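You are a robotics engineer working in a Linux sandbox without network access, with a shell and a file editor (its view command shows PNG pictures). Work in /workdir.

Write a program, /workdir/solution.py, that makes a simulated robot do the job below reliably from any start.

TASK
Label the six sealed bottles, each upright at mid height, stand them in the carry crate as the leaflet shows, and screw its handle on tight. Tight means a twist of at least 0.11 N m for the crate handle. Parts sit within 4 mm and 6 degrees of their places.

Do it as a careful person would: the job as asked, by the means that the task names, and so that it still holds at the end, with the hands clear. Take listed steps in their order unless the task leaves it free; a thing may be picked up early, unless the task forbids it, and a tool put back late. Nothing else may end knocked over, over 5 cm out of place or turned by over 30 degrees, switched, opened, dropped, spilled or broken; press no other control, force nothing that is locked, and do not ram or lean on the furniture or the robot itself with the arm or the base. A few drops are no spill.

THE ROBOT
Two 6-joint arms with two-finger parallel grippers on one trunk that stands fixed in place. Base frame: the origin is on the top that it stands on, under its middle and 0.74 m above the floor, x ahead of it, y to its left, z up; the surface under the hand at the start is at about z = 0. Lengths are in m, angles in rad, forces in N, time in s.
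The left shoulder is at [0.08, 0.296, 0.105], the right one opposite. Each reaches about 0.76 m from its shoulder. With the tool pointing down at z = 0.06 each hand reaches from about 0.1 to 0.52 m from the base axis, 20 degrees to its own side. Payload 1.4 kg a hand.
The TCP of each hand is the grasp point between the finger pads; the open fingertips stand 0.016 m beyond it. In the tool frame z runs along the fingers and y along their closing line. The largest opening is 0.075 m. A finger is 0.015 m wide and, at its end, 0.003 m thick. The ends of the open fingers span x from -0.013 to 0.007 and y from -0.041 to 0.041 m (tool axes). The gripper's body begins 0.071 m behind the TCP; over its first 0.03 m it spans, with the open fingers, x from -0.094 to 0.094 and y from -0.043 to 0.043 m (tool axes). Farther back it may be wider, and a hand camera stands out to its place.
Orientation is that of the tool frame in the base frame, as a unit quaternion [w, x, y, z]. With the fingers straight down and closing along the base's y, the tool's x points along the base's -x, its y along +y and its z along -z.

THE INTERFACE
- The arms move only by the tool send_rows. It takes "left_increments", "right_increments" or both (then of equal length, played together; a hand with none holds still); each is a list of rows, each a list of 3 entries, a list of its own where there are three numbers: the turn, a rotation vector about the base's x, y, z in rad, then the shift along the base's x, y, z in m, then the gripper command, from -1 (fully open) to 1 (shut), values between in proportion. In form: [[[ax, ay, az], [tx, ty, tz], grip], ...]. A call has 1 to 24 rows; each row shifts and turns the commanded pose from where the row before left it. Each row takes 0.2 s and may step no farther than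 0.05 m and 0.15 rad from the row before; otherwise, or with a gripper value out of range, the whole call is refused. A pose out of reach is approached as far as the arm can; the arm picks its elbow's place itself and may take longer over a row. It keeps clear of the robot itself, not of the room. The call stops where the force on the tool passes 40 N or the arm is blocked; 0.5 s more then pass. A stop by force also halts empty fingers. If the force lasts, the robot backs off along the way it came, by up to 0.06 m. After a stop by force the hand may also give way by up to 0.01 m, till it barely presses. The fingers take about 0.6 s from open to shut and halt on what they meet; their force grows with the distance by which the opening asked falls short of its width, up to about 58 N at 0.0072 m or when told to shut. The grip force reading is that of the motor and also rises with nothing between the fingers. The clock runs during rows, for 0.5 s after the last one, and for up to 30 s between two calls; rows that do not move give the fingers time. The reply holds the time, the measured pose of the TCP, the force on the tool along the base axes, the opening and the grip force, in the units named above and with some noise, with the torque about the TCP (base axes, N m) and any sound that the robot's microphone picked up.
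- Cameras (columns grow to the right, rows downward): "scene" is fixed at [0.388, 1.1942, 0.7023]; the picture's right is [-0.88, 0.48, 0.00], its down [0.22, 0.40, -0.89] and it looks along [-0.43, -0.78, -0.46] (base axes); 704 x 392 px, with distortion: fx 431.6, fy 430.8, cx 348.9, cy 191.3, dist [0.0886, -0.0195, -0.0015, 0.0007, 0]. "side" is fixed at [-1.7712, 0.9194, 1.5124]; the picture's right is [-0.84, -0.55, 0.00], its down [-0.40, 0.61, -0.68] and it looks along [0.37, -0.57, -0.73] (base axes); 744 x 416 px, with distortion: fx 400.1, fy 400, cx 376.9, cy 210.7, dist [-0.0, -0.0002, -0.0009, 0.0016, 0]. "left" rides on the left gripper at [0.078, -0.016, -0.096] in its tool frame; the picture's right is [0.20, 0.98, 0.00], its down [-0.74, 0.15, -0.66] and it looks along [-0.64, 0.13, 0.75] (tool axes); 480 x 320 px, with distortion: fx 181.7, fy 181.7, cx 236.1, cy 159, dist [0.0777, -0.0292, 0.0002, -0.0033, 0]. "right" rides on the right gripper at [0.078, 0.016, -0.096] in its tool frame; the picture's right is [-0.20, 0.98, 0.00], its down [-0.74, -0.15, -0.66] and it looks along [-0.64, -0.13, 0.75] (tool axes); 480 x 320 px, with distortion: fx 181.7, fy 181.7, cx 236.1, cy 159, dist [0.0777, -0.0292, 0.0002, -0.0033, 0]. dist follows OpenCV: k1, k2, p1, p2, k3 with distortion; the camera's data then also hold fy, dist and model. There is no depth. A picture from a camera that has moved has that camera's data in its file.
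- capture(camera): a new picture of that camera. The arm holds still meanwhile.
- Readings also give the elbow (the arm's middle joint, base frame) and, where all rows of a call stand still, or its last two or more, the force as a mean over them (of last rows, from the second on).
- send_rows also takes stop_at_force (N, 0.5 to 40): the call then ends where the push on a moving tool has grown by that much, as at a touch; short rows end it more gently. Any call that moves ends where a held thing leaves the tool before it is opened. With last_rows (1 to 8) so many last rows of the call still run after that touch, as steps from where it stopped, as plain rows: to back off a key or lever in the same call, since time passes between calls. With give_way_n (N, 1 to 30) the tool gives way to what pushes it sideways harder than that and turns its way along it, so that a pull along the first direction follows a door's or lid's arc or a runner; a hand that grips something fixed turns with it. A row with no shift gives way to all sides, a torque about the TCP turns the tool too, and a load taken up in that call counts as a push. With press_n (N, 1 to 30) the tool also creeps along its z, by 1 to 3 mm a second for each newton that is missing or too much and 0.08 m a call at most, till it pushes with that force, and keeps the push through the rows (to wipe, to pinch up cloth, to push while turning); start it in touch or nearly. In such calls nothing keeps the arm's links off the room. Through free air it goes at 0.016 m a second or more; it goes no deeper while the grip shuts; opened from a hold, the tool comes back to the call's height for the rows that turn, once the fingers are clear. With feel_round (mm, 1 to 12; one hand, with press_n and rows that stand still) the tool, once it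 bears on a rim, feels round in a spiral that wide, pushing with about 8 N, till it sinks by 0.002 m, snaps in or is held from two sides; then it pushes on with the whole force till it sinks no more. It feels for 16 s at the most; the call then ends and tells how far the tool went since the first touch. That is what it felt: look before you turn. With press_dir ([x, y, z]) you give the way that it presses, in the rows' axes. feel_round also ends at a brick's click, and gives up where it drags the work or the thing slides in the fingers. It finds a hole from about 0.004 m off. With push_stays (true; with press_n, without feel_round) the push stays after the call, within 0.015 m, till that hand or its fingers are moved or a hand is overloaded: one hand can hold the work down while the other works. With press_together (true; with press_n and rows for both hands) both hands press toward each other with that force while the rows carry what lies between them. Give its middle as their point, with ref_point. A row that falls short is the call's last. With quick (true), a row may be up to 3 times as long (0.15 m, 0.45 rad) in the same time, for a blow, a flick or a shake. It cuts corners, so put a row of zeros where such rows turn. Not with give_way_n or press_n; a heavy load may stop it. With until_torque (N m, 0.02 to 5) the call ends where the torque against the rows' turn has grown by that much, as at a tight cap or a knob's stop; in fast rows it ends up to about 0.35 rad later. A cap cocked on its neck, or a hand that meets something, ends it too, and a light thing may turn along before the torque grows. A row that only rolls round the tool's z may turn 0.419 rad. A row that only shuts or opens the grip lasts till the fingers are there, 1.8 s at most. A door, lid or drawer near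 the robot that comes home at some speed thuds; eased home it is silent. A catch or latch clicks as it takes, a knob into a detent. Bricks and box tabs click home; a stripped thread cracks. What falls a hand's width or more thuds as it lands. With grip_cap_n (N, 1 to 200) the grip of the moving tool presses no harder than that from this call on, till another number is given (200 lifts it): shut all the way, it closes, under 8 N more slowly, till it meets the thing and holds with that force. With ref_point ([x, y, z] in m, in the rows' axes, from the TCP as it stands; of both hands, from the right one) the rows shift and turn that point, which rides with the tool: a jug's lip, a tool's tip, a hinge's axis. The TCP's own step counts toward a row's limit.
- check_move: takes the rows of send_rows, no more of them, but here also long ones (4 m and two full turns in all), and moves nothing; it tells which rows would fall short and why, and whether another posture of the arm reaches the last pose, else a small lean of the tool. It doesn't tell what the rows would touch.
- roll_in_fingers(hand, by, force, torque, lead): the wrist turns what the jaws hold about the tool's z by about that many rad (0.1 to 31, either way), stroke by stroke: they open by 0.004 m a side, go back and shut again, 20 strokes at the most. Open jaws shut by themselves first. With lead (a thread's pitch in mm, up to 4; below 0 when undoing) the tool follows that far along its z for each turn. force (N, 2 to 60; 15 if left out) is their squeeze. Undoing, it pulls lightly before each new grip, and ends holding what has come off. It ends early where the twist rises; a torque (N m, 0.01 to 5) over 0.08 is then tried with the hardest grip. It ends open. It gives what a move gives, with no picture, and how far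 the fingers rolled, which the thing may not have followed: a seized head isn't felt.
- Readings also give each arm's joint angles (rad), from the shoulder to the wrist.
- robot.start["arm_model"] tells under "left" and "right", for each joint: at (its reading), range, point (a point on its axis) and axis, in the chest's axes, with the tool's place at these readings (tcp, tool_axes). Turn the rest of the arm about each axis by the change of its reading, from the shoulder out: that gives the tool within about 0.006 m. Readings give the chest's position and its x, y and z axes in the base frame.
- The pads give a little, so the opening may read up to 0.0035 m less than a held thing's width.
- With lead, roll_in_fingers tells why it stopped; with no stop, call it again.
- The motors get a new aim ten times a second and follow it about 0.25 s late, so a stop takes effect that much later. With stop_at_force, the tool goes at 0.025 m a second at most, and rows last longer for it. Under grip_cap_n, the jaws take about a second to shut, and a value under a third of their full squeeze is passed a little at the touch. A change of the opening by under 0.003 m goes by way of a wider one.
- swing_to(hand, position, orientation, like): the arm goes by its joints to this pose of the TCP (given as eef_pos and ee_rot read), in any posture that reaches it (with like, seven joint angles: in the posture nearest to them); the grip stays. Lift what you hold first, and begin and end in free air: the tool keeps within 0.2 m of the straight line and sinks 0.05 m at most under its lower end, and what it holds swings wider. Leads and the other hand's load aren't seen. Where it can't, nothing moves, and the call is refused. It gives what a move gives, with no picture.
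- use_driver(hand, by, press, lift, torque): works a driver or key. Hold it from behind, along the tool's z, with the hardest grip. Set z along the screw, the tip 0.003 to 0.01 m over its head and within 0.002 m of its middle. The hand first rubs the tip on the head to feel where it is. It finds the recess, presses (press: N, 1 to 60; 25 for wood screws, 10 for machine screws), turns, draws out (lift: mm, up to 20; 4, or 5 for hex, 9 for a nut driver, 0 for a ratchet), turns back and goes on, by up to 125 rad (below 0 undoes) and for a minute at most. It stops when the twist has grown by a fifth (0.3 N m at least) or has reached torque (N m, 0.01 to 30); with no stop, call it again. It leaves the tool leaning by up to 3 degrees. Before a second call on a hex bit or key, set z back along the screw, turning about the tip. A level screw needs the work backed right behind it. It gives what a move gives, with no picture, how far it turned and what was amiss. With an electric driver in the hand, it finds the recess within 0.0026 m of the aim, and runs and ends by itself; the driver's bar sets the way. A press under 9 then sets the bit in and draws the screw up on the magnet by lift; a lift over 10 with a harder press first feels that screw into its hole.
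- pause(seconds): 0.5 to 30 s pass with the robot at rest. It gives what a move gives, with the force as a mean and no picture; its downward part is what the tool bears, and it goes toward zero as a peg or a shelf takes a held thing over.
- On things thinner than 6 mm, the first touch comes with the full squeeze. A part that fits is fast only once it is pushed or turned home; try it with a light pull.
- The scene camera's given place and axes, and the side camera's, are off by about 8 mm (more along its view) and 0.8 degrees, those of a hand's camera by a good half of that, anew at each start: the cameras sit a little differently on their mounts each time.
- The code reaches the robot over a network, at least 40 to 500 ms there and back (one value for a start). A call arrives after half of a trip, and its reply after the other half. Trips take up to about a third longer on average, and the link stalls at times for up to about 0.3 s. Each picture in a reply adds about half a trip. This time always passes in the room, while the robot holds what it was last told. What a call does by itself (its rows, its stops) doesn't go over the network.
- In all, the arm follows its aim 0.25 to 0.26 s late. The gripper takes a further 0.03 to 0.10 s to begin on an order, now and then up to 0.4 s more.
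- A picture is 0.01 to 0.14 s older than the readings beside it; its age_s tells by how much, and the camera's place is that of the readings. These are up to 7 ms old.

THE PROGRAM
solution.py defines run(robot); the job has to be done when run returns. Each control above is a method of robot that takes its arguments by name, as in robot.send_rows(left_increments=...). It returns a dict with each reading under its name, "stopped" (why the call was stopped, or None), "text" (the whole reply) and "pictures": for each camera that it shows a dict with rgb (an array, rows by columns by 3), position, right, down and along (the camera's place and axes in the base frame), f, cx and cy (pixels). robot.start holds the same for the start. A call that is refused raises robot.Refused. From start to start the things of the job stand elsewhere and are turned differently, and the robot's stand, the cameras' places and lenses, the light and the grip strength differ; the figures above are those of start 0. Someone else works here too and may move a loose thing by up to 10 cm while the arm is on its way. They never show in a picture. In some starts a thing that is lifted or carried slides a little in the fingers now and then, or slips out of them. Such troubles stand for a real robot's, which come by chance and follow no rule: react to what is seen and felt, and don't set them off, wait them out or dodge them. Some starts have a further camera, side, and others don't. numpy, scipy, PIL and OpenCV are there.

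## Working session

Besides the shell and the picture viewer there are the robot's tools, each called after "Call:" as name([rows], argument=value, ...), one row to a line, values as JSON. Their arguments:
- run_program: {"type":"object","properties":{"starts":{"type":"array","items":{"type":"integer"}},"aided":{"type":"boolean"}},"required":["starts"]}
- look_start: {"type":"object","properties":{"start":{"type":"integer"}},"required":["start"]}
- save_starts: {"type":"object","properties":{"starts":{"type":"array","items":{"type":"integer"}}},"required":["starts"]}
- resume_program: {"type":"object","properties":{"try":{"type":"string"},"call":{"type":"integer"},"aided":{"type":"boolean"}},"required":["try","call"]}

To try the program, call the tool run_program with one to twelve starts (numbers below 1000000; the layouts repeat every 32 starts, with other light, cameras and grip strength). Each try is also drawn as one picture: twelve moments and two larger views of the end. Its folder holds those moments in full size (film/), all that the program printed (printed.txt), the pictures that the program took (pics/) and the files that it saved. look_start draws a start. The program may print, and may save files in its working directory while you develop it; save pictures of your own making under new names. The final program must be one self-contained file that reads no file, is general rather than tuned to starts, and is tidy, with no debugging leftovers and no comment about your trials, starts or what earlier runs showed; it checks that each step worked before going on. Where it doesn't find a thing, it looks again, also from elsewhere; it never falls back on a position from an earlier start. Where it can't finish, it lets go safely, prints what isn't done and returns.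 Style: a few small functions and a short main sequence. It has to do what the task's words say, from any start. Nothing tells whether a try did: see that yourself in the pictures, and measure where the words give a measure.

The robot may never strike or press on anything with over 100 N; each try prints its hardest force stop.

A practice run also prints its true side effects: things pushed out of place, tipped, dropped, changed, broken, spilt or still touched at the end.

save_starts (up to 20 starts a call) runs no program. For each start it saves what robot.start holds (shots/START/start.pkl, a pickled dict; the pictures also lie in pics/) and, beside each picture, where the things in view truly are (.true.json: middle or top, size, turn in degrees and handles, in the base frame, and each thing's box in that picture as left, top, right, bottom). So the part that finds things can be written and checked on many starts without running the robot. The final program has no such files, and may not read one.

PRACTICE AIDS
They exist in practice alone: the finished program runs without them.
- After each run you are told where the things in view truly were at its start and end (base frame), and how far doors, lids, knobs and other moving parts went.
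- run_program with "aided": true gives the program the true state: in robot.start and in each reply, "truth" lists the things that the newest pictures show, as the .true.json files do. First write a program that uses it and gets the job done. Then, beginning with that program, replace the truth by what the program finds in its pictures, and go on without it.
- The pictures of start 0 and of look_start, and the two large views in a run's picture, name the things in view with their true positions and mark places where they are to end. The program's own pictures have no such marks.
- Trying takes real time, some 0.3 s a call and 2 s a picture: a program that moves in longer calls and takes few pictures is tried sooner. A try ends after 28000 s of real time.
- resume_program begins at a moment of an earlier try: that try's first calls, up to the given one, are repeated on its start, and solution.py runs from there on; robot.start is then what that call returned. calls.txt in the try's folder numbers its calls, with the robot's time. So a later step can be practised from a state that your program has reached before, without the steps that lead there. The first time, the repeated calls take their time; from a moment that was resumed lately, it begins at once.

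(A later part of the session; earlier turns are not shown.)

```bash
cd /workdir; ls; wc -l src/*.py
```

```text
dev
pics
runs
shots
solution.py
src
start0
tmp
  161 src/a_base.py
  146 src/b_shapes.py
  244 src/c_vision.py
  179 src/d_search.py
  271 src/e_motion.py
  195 src/f_survey.py
  212 src/g_bottles.py
  152 src/h_labels.py
  128 src/i_crate.py
  138 src/j_handle.py
   68 src/k_main.py
 1894 total
```

```bash
cd /workdir; cat src/a_*.py src/b_*.py
```

```text
"""Label six bottles, stand them in the carry crate and screw its handle on.

The left arm does the job and looks with its own camera. Poses are 4 x 4
matrices in the base frame; lengths are in m and angles in rad.
"""
from itertools import combinations, islice, product
from types import SimpleNamespace as Plan

import cv2
import numpy as np
from scipy.spatial.transform import Rotation

DEG = np.pi / 180
MM = 0.001


class Setback(Exception):
    """A step did not work; the table has to be looked at again."""


# ---------------------------------------------------------------- geometry

def turn(axis, angle):
    """Rotation about x, y or z (0, 1, 2) as a pose; angle may be an array."""
    j, k = (axis + 1) % 3, (axis + 2) % 3
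    T = np.zeros(np.shape(angle) + (4, 4))
    T[..., axis, axis] = T[..., 3, 3] = 1
    T[..., j, j] = T[..., k, k] = np.cos(angle)
    T[..., k, j], T[..., j, k] = np.sin(angle), -np.sin(angle)
    return T


def shift(x=0.0, y=0.0, z=0.0):
    T = np.eye(4)
    T[:3, 3] = x, y, z
    return T


def twist(v):
    """Pose from a shift and a rotation vector."""
    T = shift(*v[:3])
    T[:3, :3] = cv2.Rodrigues(np.array(v[3:6], float))[0]
    return T


def inv(T):
    return np.linalg.inv(T)


def apply(T, points):
    return np.asarray(points) @ T[:3, :3].T + T[:3, 3]


def unit(v):
    return v / (np.linalg.norm(v, axis=-1, keepdims=True) + 1e-12)


def wrap(angle):
    return (angle + np.pi) % (2 * np.pi) - np.pi


def heading(v):
    return np.arctan2(v[1], v[0])


def on_table(x, y, yaw=0.0):
    return shift(x, y) @ turn(2, yaw)


def about(point, T):
    """The move T with point as its origin."""
    return shift(*point) @ T @ shift(*-point)


def step_between(A, B):
    """Shift and rotation vector, along the base's axes, that take A to B."""
    return B[:3, 3] - A[:3, 3], Rotation.from_matrix(B[:3, :3] @ A[:3, :3].T).as_rotvec()


def least_squares(residuals, x, prior, sigma, scale, rounds=6):
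    """One linearised, outlier-proof step of a fit that is tied to a prior."""
    r = residuals(x)
    J = np.array([(residuals(x + 1e-5 * e) - r) / 1e-5 for e in np.eye(len(x))]).T
    d, tie = np.zeros(len(x)), 1 / np.asarray(sigma) ** 2
    for _ in range(rounds):
        weighted = J.T / (1 + ((r + J @ d) / scale) ** 2)
        d = -np.linalg.solve(weighted @ J + np.diag(tie), weighted @ r + (x - prior) * tie)
    return x + d, r + J @ d


# -------------------------------------------------------------- kinematics

SIDE = {"left": 1, "right": -1}
BASE = np.array([0.06, 0.3])
Q_LOW = np.array([-2.583, -1.536, 0.35, -1.536, 0.035, -2.059])
Q_HIGH = np.array([3.019, 2.059, 3.054, 1.536, 3.107, 2.059])
UPPER, FORE, CRANK, WRIST = 0.264, 0.245, 0.06, 0.074
TCP = shift(0.044, 0, 0.1663)


def link_frames(q, side=1):
    """Frames of upper arm, forearm, wrist and tool; q may hold many postures."""
    q = np.moveaxis(np.asarray(q, float), -1, 0)
    upper = shift(BASE[0], BASE[1] * side, 0.105) @ turn(2, -side * q[0]) @ shift(0.02) @ turn(1, q[1])
    fore = upper @ shift(z=UPPER) @ turn(1, q[2])
    wrist = fore @ shift(-CRANK, 0, FORE) @ turn(1, q[3])
    hand = wrist @ shift(z=WRIST) @ turn(0, -side * q[4]) @ turn(1, q[5]) @ turn(0, side * np.pi / 2)
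    return upper, fore, wrist, hand @ TCP


def fk(q, side=1):
    return link_frames(q, side)[-1]


def ik(T, side=1):
    """Joint angles for a tool pose; NaN where the arm is too short."""
    centre = T[:3, 3] - T[:3, :3] @ TCP[:3, 3] - [BASE[0], BASE[1] * side, 0.105]
    M = turn(2, -heading(centre)) @ T @ turn(0, -side * np.pi / 2)
    lean = np.arctan2(-side * M[0, 1], -side * M[2, 1])
    x = np.hypot(*centre[:2]) - 0.02 - WRIST * np.sin(lean)
    z = centre[2] - WRIST * np.cos(lean)
    fore = np.hypot(CRANK, FORE)
    c = (x * x + z * z - UPPER ** 2 - fore ** 2) / (2 * UPPER * fore)
    bend = np.arccos(c) if abs(c) <= 1 else np.nan
    q2 = np.arctan2(x, z) - np.arctan2(fore * np.sin(bend), UPPER + fore * c)
    q3 = bend + np.arctan2(CRANK, FORE)
    return np.array([-side * heading(centre), q2, q3, wrap(lean - q2 - q3),
                     np.arccos(np.clip(M[1, 1], -1, 1)), np.arctan2(-side * M[1, 0], side * M[1, 2])])


def joint_room(q):
    """Angle left to the nearest joint limit; below zero when out of reach."""
    return np.nan_to_num(np.minimum(q - Q_LOW, Q_HIGH - q), nan=-1.0).min(-1)


def tool_pose(point, yaw, pitch=0.0, roll=0.0):
    """Fingers down, facing along yaw, then swung forward by pitch and rolled."""
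    return shift(*point) @ turn(2, yaw) @ turn(1, np.pi - pitch) @ turn(2, roll)


def base_error(offsets):
    """Errors of the joint readings turn the tool, but hardly shift it where the readings were zeroed."""
    zeroed = ik(tool_pose([0.38, 0.3, 0.2], 0, 10 * DEG))
    return shift(*(fk(zeroed) - fk(zeroed + offsets))[:3, 3] + [-0.002, 0, 0.003])


def facing(T):
    """The yaw of a tool pose."""
    return heading(T[:3, 1]) - np.pi / 2


def bearing(point):
    return heading(point[:2] - BASE)


def reach(point):
    return np.linalg.norm(point[:2] - BASE)


def polar(angle, radius, z):
    return np.array([*(BASE + radius * np.array([np.cos(angle), np.sin(angle)])), z])
# ------------------------------------------------------------------ shapes

def patch(x, y):
    """Points that fill a level rectangle given by its spans in mm."""
    return MM * np.array([[u, v, 0] for u in np.arange(x[0], x[1] + 1, 4) for v in np.arange(y[0], y[1] + 1, 4)])


def stroke(a, b, spacing=0.005):
    """Points along an edge, each followed by the edge's direction."""
    a, b = np.array(a, float), np.array(b, float)
    n = max(2, int(np.linalg.norm(b - a) / spacing))
    return np.c_[a + np.outer((np.arange(n) + 0.5) / n, b - a), np.tile(unit(b - a), (n, 1))]


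def ring(radius, z, n=32):
    a = np.arange(n) * 2 * np.pi / n
    return np.c_[radius * np.cos(a), radius * np.sin(a), z + 0 * a, -np.sin(a), np.cos(a), 0 * a]


def carried(T, edges):
    return np.c_[apply(T, edges[:, :3]), edges[:, 3:] @ T[:3, :3].T]


class Solid:
    """A box, or a cylinder round the z axis, given by its spans in mm."""

    def __init__(self, x, y, z, is_round=False):
        self.low, self.high = np.sort([x, y, z]).T * MM
        self.is_round = is_round
        corners = [np.where(c, self.high, self.low) for c in np.ndindex(2, 2, 2)]
        self.box = np.vstack([stroke(a, b) for a, b in combinations(corners, 2)
                              if (a != b).sum() == 1 and np.linalg.norm(a - b) > 0.005])

    def edges(self, eye):
        if not self.is_round:
            return self.box
        r, (z0, z1) = self.high[0], (self.low[2], self.high[2])
        spread = np.arccos(min(1, r / np.hypot(*eye[:2])))
        flanks = [r * np.array([np.cos(a), np.sin(a)]) for a in heading(eye) + np.array([spread, -spread])]
        return np.vstack([ring(r, z0), ring(r, z1)] + [stroke([*f, z0], [*f, z1], 0.004) for f in flanks])

    def core(self):
        """Points well inside the outline, from wherever it is seen."""
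        steps = np.array(list(np.ndindex(5, 5, 5))) / 2 - 1
        return (self.high + self.low) / 2 + steps * (self.high - self.low) * (0.25 if self.is_round else 0.45)

    def hides(self, points, eye, grow):
        d = eye - points + 1e-9
        a, b = (self.low - grow - points) / d, (self.high + grow - points) / d
        near, far = np.minimum(a, b).max(1), np.maximum(a, b).min(1)
        if self.is_round:
            p, d = points[:, :2], d[:, :2]
            t = -(p * d).sum(1) / (d * d).sum(1)
            inside = (self.high[0] + grow) ** 2 - ((p + t[:, None] * d) ** 2).sum(1)
            half = np.sqrt(np.maximum(inside, 0) / (d * d).sum(1))
            near, far = np.maximum(near, t - half), np.minimum(far, t + half)
        return np.minimum(far, 1) > np.maximum(near, 0)

    def distance(self, points):
        out = abs(points - (self.low + self.high) / 2) - (self.high - self.low) / 2
        if self.is_round:
            out = np.stack([np.hypot(points[..., 0], points[..., 1]) - self.high[0], out[..., 2]], -1)
        return np.linalg.norm(np.maximum(out, 0), axis=-1) + np.minimum(out.max(-1), 0)


def cylinder(radius, z):
    return Solid((-radius, radius), (-radius, radius), z, True)


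def slab(x, y, z):
    return Solid((-x, x), (-y, y), z)


class Shape:
    """What a thing looks like (solids and further edges; none at the height soft) and the room it takes."""

    def __init__(self, solids, bulk=None, lines=(), soft=None):
        self.solids, self.bulk, self.lines, self.soft = solids, bulk or solids, list(lines), soft
        self.middle = (np.min([s.low for s in self.bulk], 0) + np.max([s.high for s in self.bulk], 0)) / 2

    def edges(self, eye):
        edges = np.vstack([s.edges(eye) for s in self.solids] + self.lines)
        hidden = [s.hides(edges[:, :3], eye, -0.0001) for s in self.solids]
        return edges[~np.any(hidden + [edges[:, 2] == self.soft], 0)]


class Thing:
    def __init__(self, shape, pose, colour=None):
        self.shape, self.pose, self.colour = shape, pose, colour
        self.labelled = self.spin_known = False

    @property
    def middle(self):
        return apply(self.pose, self.shape.middle)

    @property
    def upright(self):
        return self.pose[2, 2] > 0.7

    @property
    def place(self):
        return self.pose[:3, 3]

    def point(self, x=0.0, y=0.0, z=0.0):
        return apply(self.pose, [x, y, z])

    def distance(self, points):
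        local = apply(inv(self.pose), points)
        return np.min([s.distance(local) for s in self.shape.bulk], 0)

    def hides(self, points, eye):
        back = inv(self.pose)
        return np.any([s.hides(apply(back, points), apply(back, eye), 0.002) for s in self.shape.bulk], 0)


def label_edges():
    """A label is a shell round the y axis with the bottle's radius; its crown is the origin."""
    a = np.linspace(-0.76, 0.76, 12)
    arc = np.c_[0.0252 * np.sin(a), 0 * a, 0.0252 * (np.cos(a) - 1), np.cos(a), 0 * a, -np.sin(a)]
    half = np.vstack([carried(shift(y=-0.02), arc), stroke([0.0185, -0.02, -0.008], [0.0185, 0.02, -0.008], 0.003)])
    return np.vstack([half, carried(turn(2, np.pi), half)])


def vee_edges(x):
    return np.vstack([stroke([u, 0, 0.0067], [u, y, 0.0285]) for u in (x - 0.006, x + 0.006) for y in (-0.029, 0.029)])


SIGNS = (1, -1)
CAP_HEIGHT, LABEL_HEIGHT, RIM = 0.149, 0.077, 0.045
SLOTS = [shift(x, y, 0.046) for x in (-0.033, 0.033) for y in (-0.055, 0, 0.055)]
CELLS = [on_table(x, 0.035 * s, s * np.pi / 2) @ shift(z=0.003) for s in SIGNS for x in (-0.056, 0, 0.056)]
BOTTLE = Shape([cylinder(23.6, (2, 115)), cylinder(16.35, (137.4, 156.8))], [cylinder(25, (0, 128)), cylinder(17, (128, 157))],
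               soft=115 * MM)
LABEL = Shape([], [slab(19, 20, (-8, 0))], [label_edges()])
RACK = Shape([slab(60, 88.5, (0, 8))] + [Solid((29 * s, 37 * s), (-81.5, 81.5), (8, 44.5)) for s in SIGNS])
CRADLE = Shape([slab(75, 36, (0, 6)), Solid((-74, -66), (-20, 20), (6, 35))]
               + [Solid((x - 6, x + 6), (29 * s, 33.6 * s), (6, 28.5)) for x in (-50.7, 35) for s in SIGNS],
               [slab(75, 36, (0, 6)), Solid((-74, -44), (-34, 34), (6, 35)), Solid((29, 41), (-34, 34), (6, 30))],
               [vee_edges(-0.0507), vee_edges(0.035)])
CRATE = Shape([slab(85, 64, (0, 3)), slab(83, 8, (3, 45)), cylinder(4, (45, 62))]
              + [Solid((82.5 * s, 86.3 * s), (-65.7, 65.7), (3, 45)) for s in SIGNS]
              + [Solid((-86.3, 86.3), (62 * s, 65.7 * s), (3, 45)) for s in SIGNS]
              + [Solid((27 * s, 29 * s), (-62, 62), (3, 45)) for s in SIGNS],
              [slab(86.3, 65.7, (0, 45)), cylinder(4, (45, 62))])
HANDLE = Shape([cylinder(6.5, (0, 138)), slab(29, 7.5, (138, 156))])
STAND = Shape([cylinder(30, (0, 9)), cylinder(18, (9, 40))])
```

```bash
cd /workdir; cat src/c_*.py src/d_*.py
```

```text
# ------------------------------------------------------------------ camera

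def camera_pose(right, down, along, position):
    U, _, V = np.linalg.svd(np.array([right, down, along], float).T)
    T = shift(*position)
    T[:3, :3] = U @ V
    return T


MOUNT = camera_pose([0.2025, 0.9793, 0], [-0.7385, 0.1527, -0.6567], [-0.6431, 0.1331, 0.7542],
                    [0.078, -0.0162, -0.0966])
FINGER = np.array([[7.5, 22.3, -50], [7.1, 6.6, -11], [6.9, 2.2, 15],
                   [-6.8, 0, 15.8], [-19.6, 0, 0], [-45.1, 0, -37]]) * MM


def gripper_outline(gap):
    """Edges of the gripper against the background, in tool axes."""
    def part(a, b):
        return stroke(0.9 * a + 0.1 * b, 0.9 * b + 0.1 * a, 0.0025)
    near, far = (FINGER + [0, gap / 2, 0]) * [1, -1, 1], FINGER + [0, gap / 2, 0]
    edges = [part(np.array([0.6, -4, -68.8]) * MM, np.array([0.6, -26, -68.8]) * MM),
             part(far[0] + [-0.0006, 0, -0.018], far[0] + [-0.0006, 0, -0.005])]
    for a in (0, 1, 3, 4):
        edges += [part(far[a], far[a + 1]), part(near[a + 1], near[a])]
    return np.vstack(edges)


def gripper_parts(gap):
    """Corner points of convex pieces that together cover the gripper."""
    levels = [(-7, 7.5, 2.5, 16), (-28, 7.5, 7, -11), (-55, 8, 23, -50), (-85, 16, 25, -58), (-85, 16, 25, -90)]
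    cuts = [np.array([[x, y + gap / 2 / MM, z] for x in (back, front) for y in (0, width)]) * MM
            for back, front, width, z in levels]
    parts = [np.vstack(pair) * [1, s, 1] for pair in zip(cuts, cuts[1:]) for s in SIGNS]
    return parts + [np.array([[x, y, z] for x in (-40, 16) for y in (-45, 45) for z in (-60, -105)]) * MM]


def sample(image, pixels):
    """Image values at an array of pixel positions."""
    flat = pixels.reshape(-1, 2).astype(np.float32)
    padded = np.vstack([flat, np.zeros((-len(flat) % 256 + 256, 2), np.float32)]).reshape(-1, 256, 2)
    values = cv2.remap(image, padded, None, cv2.INTER_LINEAR, borderMode=cv2.BORDER_REPLICATE)
    return values.reshape(-1, *image.shape[2:])[:len(flat)].reshape(pixels.shape[:-1] + image.shape[2:])


class View:
    """A picture of the hand camera and where it was taken from."""

    def __init__(self, picture, gap):
        self.rgb, self.gap = np.asarray(picture["rgb"]), gap
        self.smooth = cv2.GaussianBlur(self.rgb.astype(np.float32), (0, 0), 0.6)
        self.hues = hue_maps(self.smooth)
        self.focal = np.array([picture["f"], picture.get("fy", picture["f"])])
        self.centre = np.array([picture["cx"], picture["cy"]])
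        self.dist = np.array(picture.get("dist", np.zeros(5)), float)
        self.q = ik(camera_pose(*(picture[k] for k in ("right", "down", "along", "position"))) @ inv(MOUNT))
        self.place(fk(self.q), MOUNT)

    def place(self, tool, mount):
        """Put the camera where the calibration says and mask out the gripper."""
        self.tool, self.pose = tool, tool @ mount
        self.eye, self.back = self.pose[:3, 3], inv(self.pose)
        mask = np.zeros(self.rgb.shape[:2], np.uint8)
        for part in gripper_parts(self.gap):
            cv2.fillConvexPoly(mask, cv2.convexHull(self.pixels(apply(inv(mount), part)).round().astype(np.int32)), 1)
        mask[[0, -1]] = mask[:, [0, -1]] = 1
        self.clear = 1 - cv2.dilate(mask, np.ones((5, 5))).astype(np.float32)

    def pixels(self, points):
        """Pixels of points given in the camera's axes."""
        xy = points[..., :2] / np.maximum(points[..., 2:], 1e-4)
        xy = xy / np.maximum(1, np.linalg.norm(xy, axis=-1, keepdims=True) / 1.8)
        k1, k2, p1, p2, k3 = self.dist
        r2 = (xy ** 2).sum(-1, keepdims=True)
        skew = 2 * xy.prod(-1, keepdims=True) * [p1, p2] + (r2 + 2 * xy ** 2) * [p2, p1]
        return (xy * (1 + r2 * (k1 + r2 * (k2 + r2 * k3))) + skew) * self.focal + self.centre

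    def project(self, points):
        return self.pixels(apply(self.back, points))

    def rays(self, pixels):
        """Directions of pixels in the camera's axes."""
        K = np.vstack([np.c_[np.diag(self.focal), self.centre], [0, 0, 1]])
        xy = cv2.undistortPoints(np.array(pixels, float).reshape(-1, 1, 2), K, self.dist)[:, 0]
        return unit(np.c_[xy, np.ones(len(xy))])

    def shows(self, points, others=()):
        seen = sample(self.clear, self.project(points)) > 0.9
        for other in others:
            seen &= ~other.hides(points, self.eye)
        return seen

    def normals(self, edges):
        at = self.project(edges[:, :3])
        along = unit(self.project(edges[:, :3] + 1e-4 * edges[:, 3:]) - at)
        return at, along[:, ::-1] * [-1, 1]

    def match(self, edges, span, image=None, least=6.0):
        """The strongest picture edge within span pixels of each model point: place, normal, found."""
        at, normal = self.normals(edges)
        s = np.arange(-span - 1, span + 1.01, 0.5)
        across = at[:, None] + s[:, None] * normal[:, None]
        along = (normal[:, ::-1] * [1, -1])[:, None]
        values = sum(sample(self.smooth if image is None else image, across + k * along) for k in (-1, 0, 1)) / 3
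        rise, s = values[:, 2:] - values[:, :-2], s[1:-1]
        strength = np.linalg.norm(rise, axis=2) if rise.ndim == 3 else rise
        k = np.clip(np.argmax(strength * (1 - 0.5 * (s / span) ** 2), 1), 1, len(s) - 2)
        a, b, c = (strength[np.arange(len(k)), k + j] for j in (-1, 0, 1))
        offset = s[k] + 0.5 * np.clip((a - c) / (2 * (a - 2 * b + c) - 1e-9), -1, 1)
        return at + offset[:, None] * normal, normal, (b > least) & (b >= a) & (b >= c)


# ------------------------------------------------------------- calibration

JOINT_SPREAD = np.array([0.3, 0.3, 1.5, 1.5, 1.5, 2]) * DEG


def find_mount(views):
    """Where the camera really sits, from the gripper's outline in the median picture."""
    view = views[0]
    median = np.median([v.smooth.mean(2) for v in views], 0).astype(np.float32)
    outline = gripper_outline(view.gap)
    world = carried(view.pose @ inv(MOUNT), outline)
    normal = view.normals(world)[1]
    moves = (np.array(list(np.ndindex(21, 21, 21))) - 10) * 0.0016
    at = view.pixels(apply(inv(MOUNT), outline[:, :3] - moves[:, None]))
    contrast = np.log((sample(median, at + 2 * normal) + 10) / (sample(median, at - 2 * normal) + 10))
    x = np.r_[moves[np.clip(contrast, -0.5, 0.5).mean(1).argmax()], 0, 0, 0]

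    def mount(x):
        return shift(*(MOUNT[:3, 3] + x[:3])) @ twist(np.r_[0, 0, 0, x[3:]]) @ shift(*-MOUNT[:3, 3]) @ MOUNT

    for span in (5, 3, 2, 2):
        at, normal, ok = view.match(carried(view.pose @ inv(mount(x)), outline), span, median, 3)
        x, _ = least_squares(lambda x: ((view.pixels(apply(inv(mount(x)), outline[:, :3])) - at) * normal).sum(1)[ok],
                             x, 0 * x, [0.008] * 3 + [0.01] * 3, span * 0.3)
    return mount(x)


def features(view):
    """Rays, descriptors and blueness of a view's features, with extra ones on the faint table top."""
    mask = cv2.erode(view.clear.astype(np.uint8), np.ones((9, 9)))
    colour = cv2.GaussianBlur(view.smooth, (0, 0), 1.5)
    blue = (colour[..., 2] > 1.12 * colour[..., 0]) & (colour[..., 2] > 60) & (colour[..., 2] < 235)
    blue = cv2.erode(blue.astype(np.uint8), np.ones((7, 7))) & mask
    grey = cv2.cvtColor(view.rgb, cv2.COLOR_RGB2GRAY)
    points = cv2.SIFT_create(contrastThreshold=0.02).detect(grey, mask - blue)
    points += cv2.SIFT_create(contrastThreshold=0.003).detect(grey, blue)
    points, codes = cv2.SIFT_create().compute(grey, points)
    if len(points) < 3:
        return None
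    at = np.array([p.pt for p in points])
    return view.rays(at), codes, sample(blue, at)


def feature_matches(views):
    """Rows of (view, other view, ray, other ray, on the table) for features that two views share."""
    found, rows = [features(view) for view in views], []
    for i, j in combinations(range(len(views)), 2):
        if found[i] and found[j] and views[i].pose[:3, 2] @ views[j].pose[:3, 2] > 0:
            (rays, codes, blue), (rays2, codes2, blue2) = found[i], found[j]
            rows += [[i, j, *rays[a.queryIdx], *rays2[a.trainIdx], blue[a.queryIdx] & blue2[a.trainIdx]]
                     for a, b in cv2.BFMatcher().knnMatch(codes, codes2, k=2) if a.distance < 0.75 * b.distance]
    return np.array(rows)[::len(rows) // 3000 + 1]


def calibrate(views):
    """Find the camera's mount and the errors of the joint readings; place the views."""
    mount = find_mount(views)
    for view in views:
        view.place(view.tool, mount)
    rows, q = feature_matches(views), np.array([v.q for v in views])

    def tools(x):
        return base_error(x[:6]) @ fk(q + x[:6] + x[6:].reshape(-1, 6))

    def misses(x):
        first, second = (tools(x) @ mount)[rows[:, :2].T.astype(int)]
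        a = np.einsum("nij,nj->ni", first[:, :3, :3], rows[:, 2:5])
        b = np.einsum("nij,nj->ni", second[:, :3, :3], rows[:, 5:8])
        base = second[:, :3, 3] - first[:, :3, 3]
        ta, tb = np.cross(base, a), np.cross(base, b)
        skew = (a * tb).sum(1) / np.sqrt((ta ** 2 + tb ** 2).sum(1) + 1e-12)
        landed = unit(a * (first[:, 2, 3] / np.maximum(-a[:, 2], 0.05))[:, None] - base)
        slide = ((landed - b) * unit(np.cross(tb, b))).sum(1)
        return views[0].focal[0] * np.r_[skew, slide[rows[:, 8] > 0]]

    x = np.zeros(6 + q.size)
    for scale in (6, 4, 2.5, 1.5, 0.8, 0.5):
        x, _ = least_squares(misses, x, 0 * x, np.r_[JOINT_SPREAD, np.full(q.size, 0.003)], scale)
    for view, tool in zip(views, tools(x)):
        view.place(tool, mount)
    return x[:6], mount


# ---------------------------------------------------------------- edge fit

def model_edges(view, parts, pose, others):
    """The edges of parts, given as (shape, place in the model), that a view shows; in the model's axes."""
    placed, shown = [Thing(shape, pose @ T) for shape, T in parts], []
    for thing, (shape, T) in zip(placed, parts):
        edges = carried(T, shape.edges(apply(inv(thing.pose), view.eye)))
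        shown.append(edges[view.shows(apply(pose, edges[:, :3]), [*others, *(t for t in placed if t is not thing)])])
    return np.vstack(shown)


def fit_edges(views, parts, pose_of, x, sigma, spans, others=()):
    """Move a model onto the pictures' edges; pose_of turns the unknowns x into its pose.

    Gives that pose and the share of the edges in view that are there.
    """
    hits = 0.0
    for span in spans:
        pose = pose_of(x)
        shown = [(view, model_edges(view, parts, pose, others)) for view in views]
        found = [(view, edges[:, :3], *view.match(carried(pose, edges), span)) for view, edges in shown if len(edges)]
        if not found:
            break
        ok = np.concatenate([f[-1] for f in found])

        def misses(x):
            T = pose_of(x)
            return np.concatenate([((v.project(apply(T, p)) - at) * n).sum(1) for v, p, at, n, _ in found])[ok]

        x, r = least_squares(misses, x, 0 * x, sigma, max(0.4, span * 0.2))
        hits = (abs(r) < 0.8).sum() / (len(ok) + 10)
    return pose_of(x), hits


def edge_support(view, parts, poses, others):
    """For each of some similar poses, how strong the picture's edges are along those of a model."""
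    middle = poses[len(poses) // 2]
    edges = model_edges(view, parts, middle, others)
    if not len(edges):
        return np.zeros(len(poses))
    edges = edges[::len(edges) // 150 + 1]
    at = view.project(edges[:, :3] @ np.swapaxes(poses[:, :3, :3], 1, 2) + poses[:, None, :3, 3])
    normal = view.normals(carried(middle, edges))[1]
    rise = np.linalg.norm(sample(view.smooth, at + 1.5 * normal) - sample(view.smooth, at - 1.5 * normal), axis=2)
    return (sample(view.clear, at) * rise / (rise + 30)).mean(1)


def lattice(*spans):
    """All combinations of values, each given as (first, last, step)."""
    return np.array(list(product(*(np.arange(a, b + step / 2, step) for a, b, step in spans))))
# ------------------------------------------------------------------ search

HUES = ("white", "dark", "wood", "red", "amber", "green", "table")
CELL = 0.004
GRID = np.array([-0.2, -0.4]) + CELL * np.stack(np.meshgrid(np.arange(240), np.arange(340)), -1)
ABOVE = np.array([0, 1e-6, 5.0])
HALF_TURN, FULL_TURN = np.arange(0, 180, 5) * DEG, np.arange(0, 360, 6) * DEG


def hue_maps(image):
    """Per pixel, how much it has of each of the HUES."""
    h, s, v = np.moveaxis(cv2.cvtColor(image, cv2.COLOR_RGB2HSV), -1, 0)
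    table = (abs(h - 208) < 20) & (s > 0.14) & (v > 75)
    maps = [(s < 0.13) & (v > 115),
            np.clip((150 - v) / 85, 0, 1) * (s < 0.35) * ~table,
            (abs(h - 29) < 11) & (abs(s - 0.4) < 0.2) & (v > 70),
            (abs(h - 184) > 166) & (s > 0.42) & (v > 70),
            (0.6 * (abs(h - 46) < 22) * np.clip((s - 0.1) / 0.15, 0, 1) + 0.4 * (abs(h - 48) < 15) * (s > 0.42)) * (v > 55),
            (abs(h - 120) < 35) * np.clip((s - 0.12) / 0.16, 0, 1) * (v > 35),
            table]
    return {name: m.astype(np.float32) for name, m in zip(HUES, maps)}


def share(view, hue, points, others=()):
    """How much of what a view shows of some points has a hue."""
    seen = sample(view.hues[hue], view.project(points))[view.shows(points, others)]
    return seen.sum() / (len(seen) + 3)


class Overhead:
    """What the views agree on in level planes, as maps seen from above."""

    def __init__(self, views):
        self.views, self.levels = views, {}

    def level(self, z):
        """Mean over the views of each hue, and of the edges as doubled angles."""
        if z not in self.levels:
            total, count = 0, 0.7
            points = np.dstack([GRID + CELL / 2, np.full(GRID.shape[:2], z)])[::2, ::2]
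            for view in self.views:
                at = cv2.resize(view.project(points).astype(np.float32), None, fx=2, fy=2)
                flat, clear, *colours = (cv2.remap(image, at, None, cv2.INTER_LINEAR)
                                         for image in (view.smooth, view.clear, *view.hues.values()))
                edge = ((cv2.Sobel(flat, -1, 1, 0) + 1j * cv2.Sobel(flat, -1, 0, 1)) ** 2).mean(2)
                edge /= abs(edge) + 4000
                total, count = total + (clear > 0.9) * np.array(colours + [edge.real, edge.imag]), count + (clear > 0.9)
            self.levels[z] = dict(zip(HUES + ("cos", "sin"), (total / count).astype(np.float32)))
        return self.levels[z]

    def spread(self, layer, z, points, weights=1.0):
        """Map of the weighted mean of a layer over points that are placed at each cell."""
        cells = (points[:, :2] / CELL).round().astype(int)
        half = abs(cells).max() + 1
        kernel = np.zeros((2 * half + 1,) * 2, np.float32)
        np.add.at(kernel, (cells[:, 1] + half, cells[:, 0] + half), weights / len(points))
        return cv2.filter2D(self.level(z)[layer], -1, kernel, borderType=cv2.BORDER_CONSTANT)

    def hue(self, name, z, x=(0, 0), y=(0, 0), yaw=0.0):
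        """Map of how much of a rectangle has a hue."""
        return np.clip(self.spread(name, z, apply(turn(2, yaw), patch(x, y))), 0, 1)

    def filled(self, name, z, *rectangle):
        """The same, but the bare table showing there counts heavily against it."""
        return self.hue(name, z, *rectangle) * (1 - self.hue("table", z, *rectangle)) ** 3

    def outline(self, edges, z, yaw):
        """Map of how well a model's level edges near the height z fit."""
        edges = carried(turn(2, yaw), edges[(abs(edges[:, 2] - z) < 0.0075) & (abs(edges[:, 5]) < 0.7)])
        doubled = -unit(edges[:, 3:5]).dot([1, 1j]) ** 2
        return np.maximum(self.spread("cos", z, edges, doubled.real) + self.spread("sin", z, edges, doubled.imag), 0)


def peaks(top, score_at, yaws, count, near=None, far=0.67):
    """The best poses of a score map over all yaws: on the table, and no two close together."""
    maps = np.array([score_at(yaw) for yaw in yaws])
    best, found = maps.max(0) * np.minimum(top.hue("table", 0.006, (-100, 100), (-100, 100)), 0.15), []
    best *= np.linalg.norm(GRID - BASE, axis=2) < far
    if near is not None:
        best *= np.linalg.norm(GRID - near[:2], axis=2) < 0.16
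    for _ in range(count):
        i, j = np.unravel_index(best.argmax(), best.shape)
        found.append(on_table(*GRID[i, j], yaws[maps[:, i, j].argmax()]))
        best[np.linalg.norm(GRID - GRID[i, j], axis=2) < 0.035] = -1
    return found


def crate_guesses(top, near=None):
    edges = CRATE.edges(ABOVE)
    return peaks(top, lambda yaw: top.outline(edges, 0.045, yaw) * (0.2 + top.hue("white", 0.03, (-80, 80), (-60, 60), yaw)),
                 HALF_TURN, 2, near)


def rack_guesses(top, near=None):
    edges = RACK.edges(ABOVE)
    edges = edges[(abs(edges[:, 0]) > 0.055) | (abs(edges[:, 1]) > 0.085)]
    return peaks(top, lambda yaw: top.outline(edges, 0.006, yaw)
                 * (0.05 + top.hue("dark", 0.006, (-56, 56), (-84, 84), yaw))
                 * (1 - top.hue("table", 0.006, (-56, 56), (-84, 84), yaw))
                 * np.prod([0.1 + top.hue("white", 0.045, x, (-72, 72), yaw) for x in ((-45, -21), (21, 45))], 0),
                 HALF_TURN, 3, near)


def cradle_guesses(top, near=None):
    edges = CRADLE.edges(ABOVE)
    return peaks(top, lambda yaw: (top.outline(edges, 0.006, yaw) + top.outline(edges, 0.03, yaw))
                 * top.hue("wood", 0.006, (-70, 70), (-32, 32), yaw), FULL_TURN, 2, near)


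def handle_guesses(top, near=None):
    shaft = top.hue("red", 0.06) * top.hue("red", 0.09) * (0.2 + top.hue("wood", 0.03, (-8, 8), (-8, 8)))
    return peaks(top, lambda yaw: shaft * top.hue("red", 0.152, (-26, 26), (-4, 4), yaw), HALF_TURN, 2, near)


def standing_guesses(top, colour):
    body = sum(top.filled(colour, z, (-8, 8), (-8, 8)) for z in (0.03, 0.06, 0.09)) / 3
    return peaks(top, lambda _: body * (0.1 + top.filled("dark", 0.148, (-8, 8), (-8, 8))), [0.0], 12)


def lying_guesses(top, colour):
    found = peaks(top, lambda yaw: top.filled(colour, 0.03, (-68, 28), (-16, 16), yaw)
                  * top.filled("dark", 0.03, (60, 76), (-8, 8), yaw), FULL_TURN[::2], 4, far=0.55)
    return [pose @ shift(-0.0785, 0, 0.028) @ turn(1, np.pi / 2) for pose in found]


def unhidden(view, things):
    """Mask of the pixels that show neither the gripper nor one of the bottles."""
    mask = view.clear.copy()
    for bottle in things:
        for rings in ([ring(0.026, 0), ring(0.026, 0.12), ring(0.016, 0.135)], [ring(0.018, 0.135), ring(0.018, 0.158)]):
            points = apply(view.back @ bottle.pose, np.vstack(rings)[:, :3])
            if points[:, 2].min() > 0.01:
                cv2.fillConvexPoly(mask, cv2.convexHull(view.pixels(points).round().astype(np.int32)), 0)
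    return mask


def bottle_evidence(views, masks, colour, poses):
    """For each pose, how well a bottle there accounts for the colours in the masks, from -1 to 1.

    A cap's top may shine, so its side that faces the camera is looked at as well.
    """
    body = MM * np.array([[[0, y, z] for z in range(15, 106, 15) for y in (-17, 0, 17)]])
    cap = MM * np.array([[[x, y, z] for y in (-11, 0, 11)] for x, z in ((12, 145), (0, 150))])
    total, count, up = np.zeros((2, len(poses))), np.full((2, len(poses)), 0.7), poses[:, :3, 2]
    for view, mask in zip(views, masks):
        aside = np.cross(up, unit(view.eye - poses[:, :3, 3] - 0.06 * up))
        axes = np.stack([np.cross(unit(aside), up), unit(aside), up], 1)
        for k, (points, hue, weight) in enumerate([(body, colour, (aside ** 2).sum(1)), (cap, "dark", 1.0)]):
            at = view.project(poses[:, None, None, :3, 3] + points @ axes[:, None])
            free = sample(mask, at).min(1)
            fit = (1.5 * sample(view.hues[hue], at) - 0.5 - 1.5 * sample(view.hues["table"], at)).max(1)
            total[k] += weight * (free * fit).mean(1)
            count[k] += weight * free.mean(1)
    return (total / count).min(0) * 0.3 + [0.4, 0.3] @ (total / count)


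def best_nearby(views, masks, bottle):
    """The bottle moved to where the colours speak for it most, and how much they do."""
    lying = not bottle.upright
    moves = (np.array(list(np.ndindex(5, 5, 3 if lying else 1))) - [2, 2, lying]) * [0.004, 0.004, 0.08]
    poses = np.array([about(bottle.middle, on_table(*m)) @ bottle.pose for m in moves])
    scores = bottle_evidence(views, masks, bottle.colour, poses) - 0.1 * lying
    return scores.max(), Thing(BOTTLE, poses[scores.argmax()], bottle.colour)


def find_bottles(top, known):
    """Bottles besides the known ones, up to three of a colour, standing or lying; each explains its pixels away."""
    found = list(known)
    options = [Thing(BOTTLE, pose, colour) for colour in ("amber", "green")
               for pose in standing_guesses(top, colour) + lying_guesses(top, colour)]
    while True:
        masks = [unhidden(view, found) for view in top.views]
        options = [b for b in options if sum(f.colour == b.colour for f in found) < 3
                   and all(f.distance(apply(b.pose, np.outer(np.arange(0.02, 0.15, 0.01), [0, 0, 1]))).min() > 0.01 for f in found)]
        rated = sorted((best_nearby(top.views, masks, b) for b in options), key=lambda pair: -pair[0])
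        if not rated or rated[0][0] < 0.15:
            return found[len(known):]
        found.append(rated[0][1])
        options = [b for score, b in rated if score > -0.4]
```

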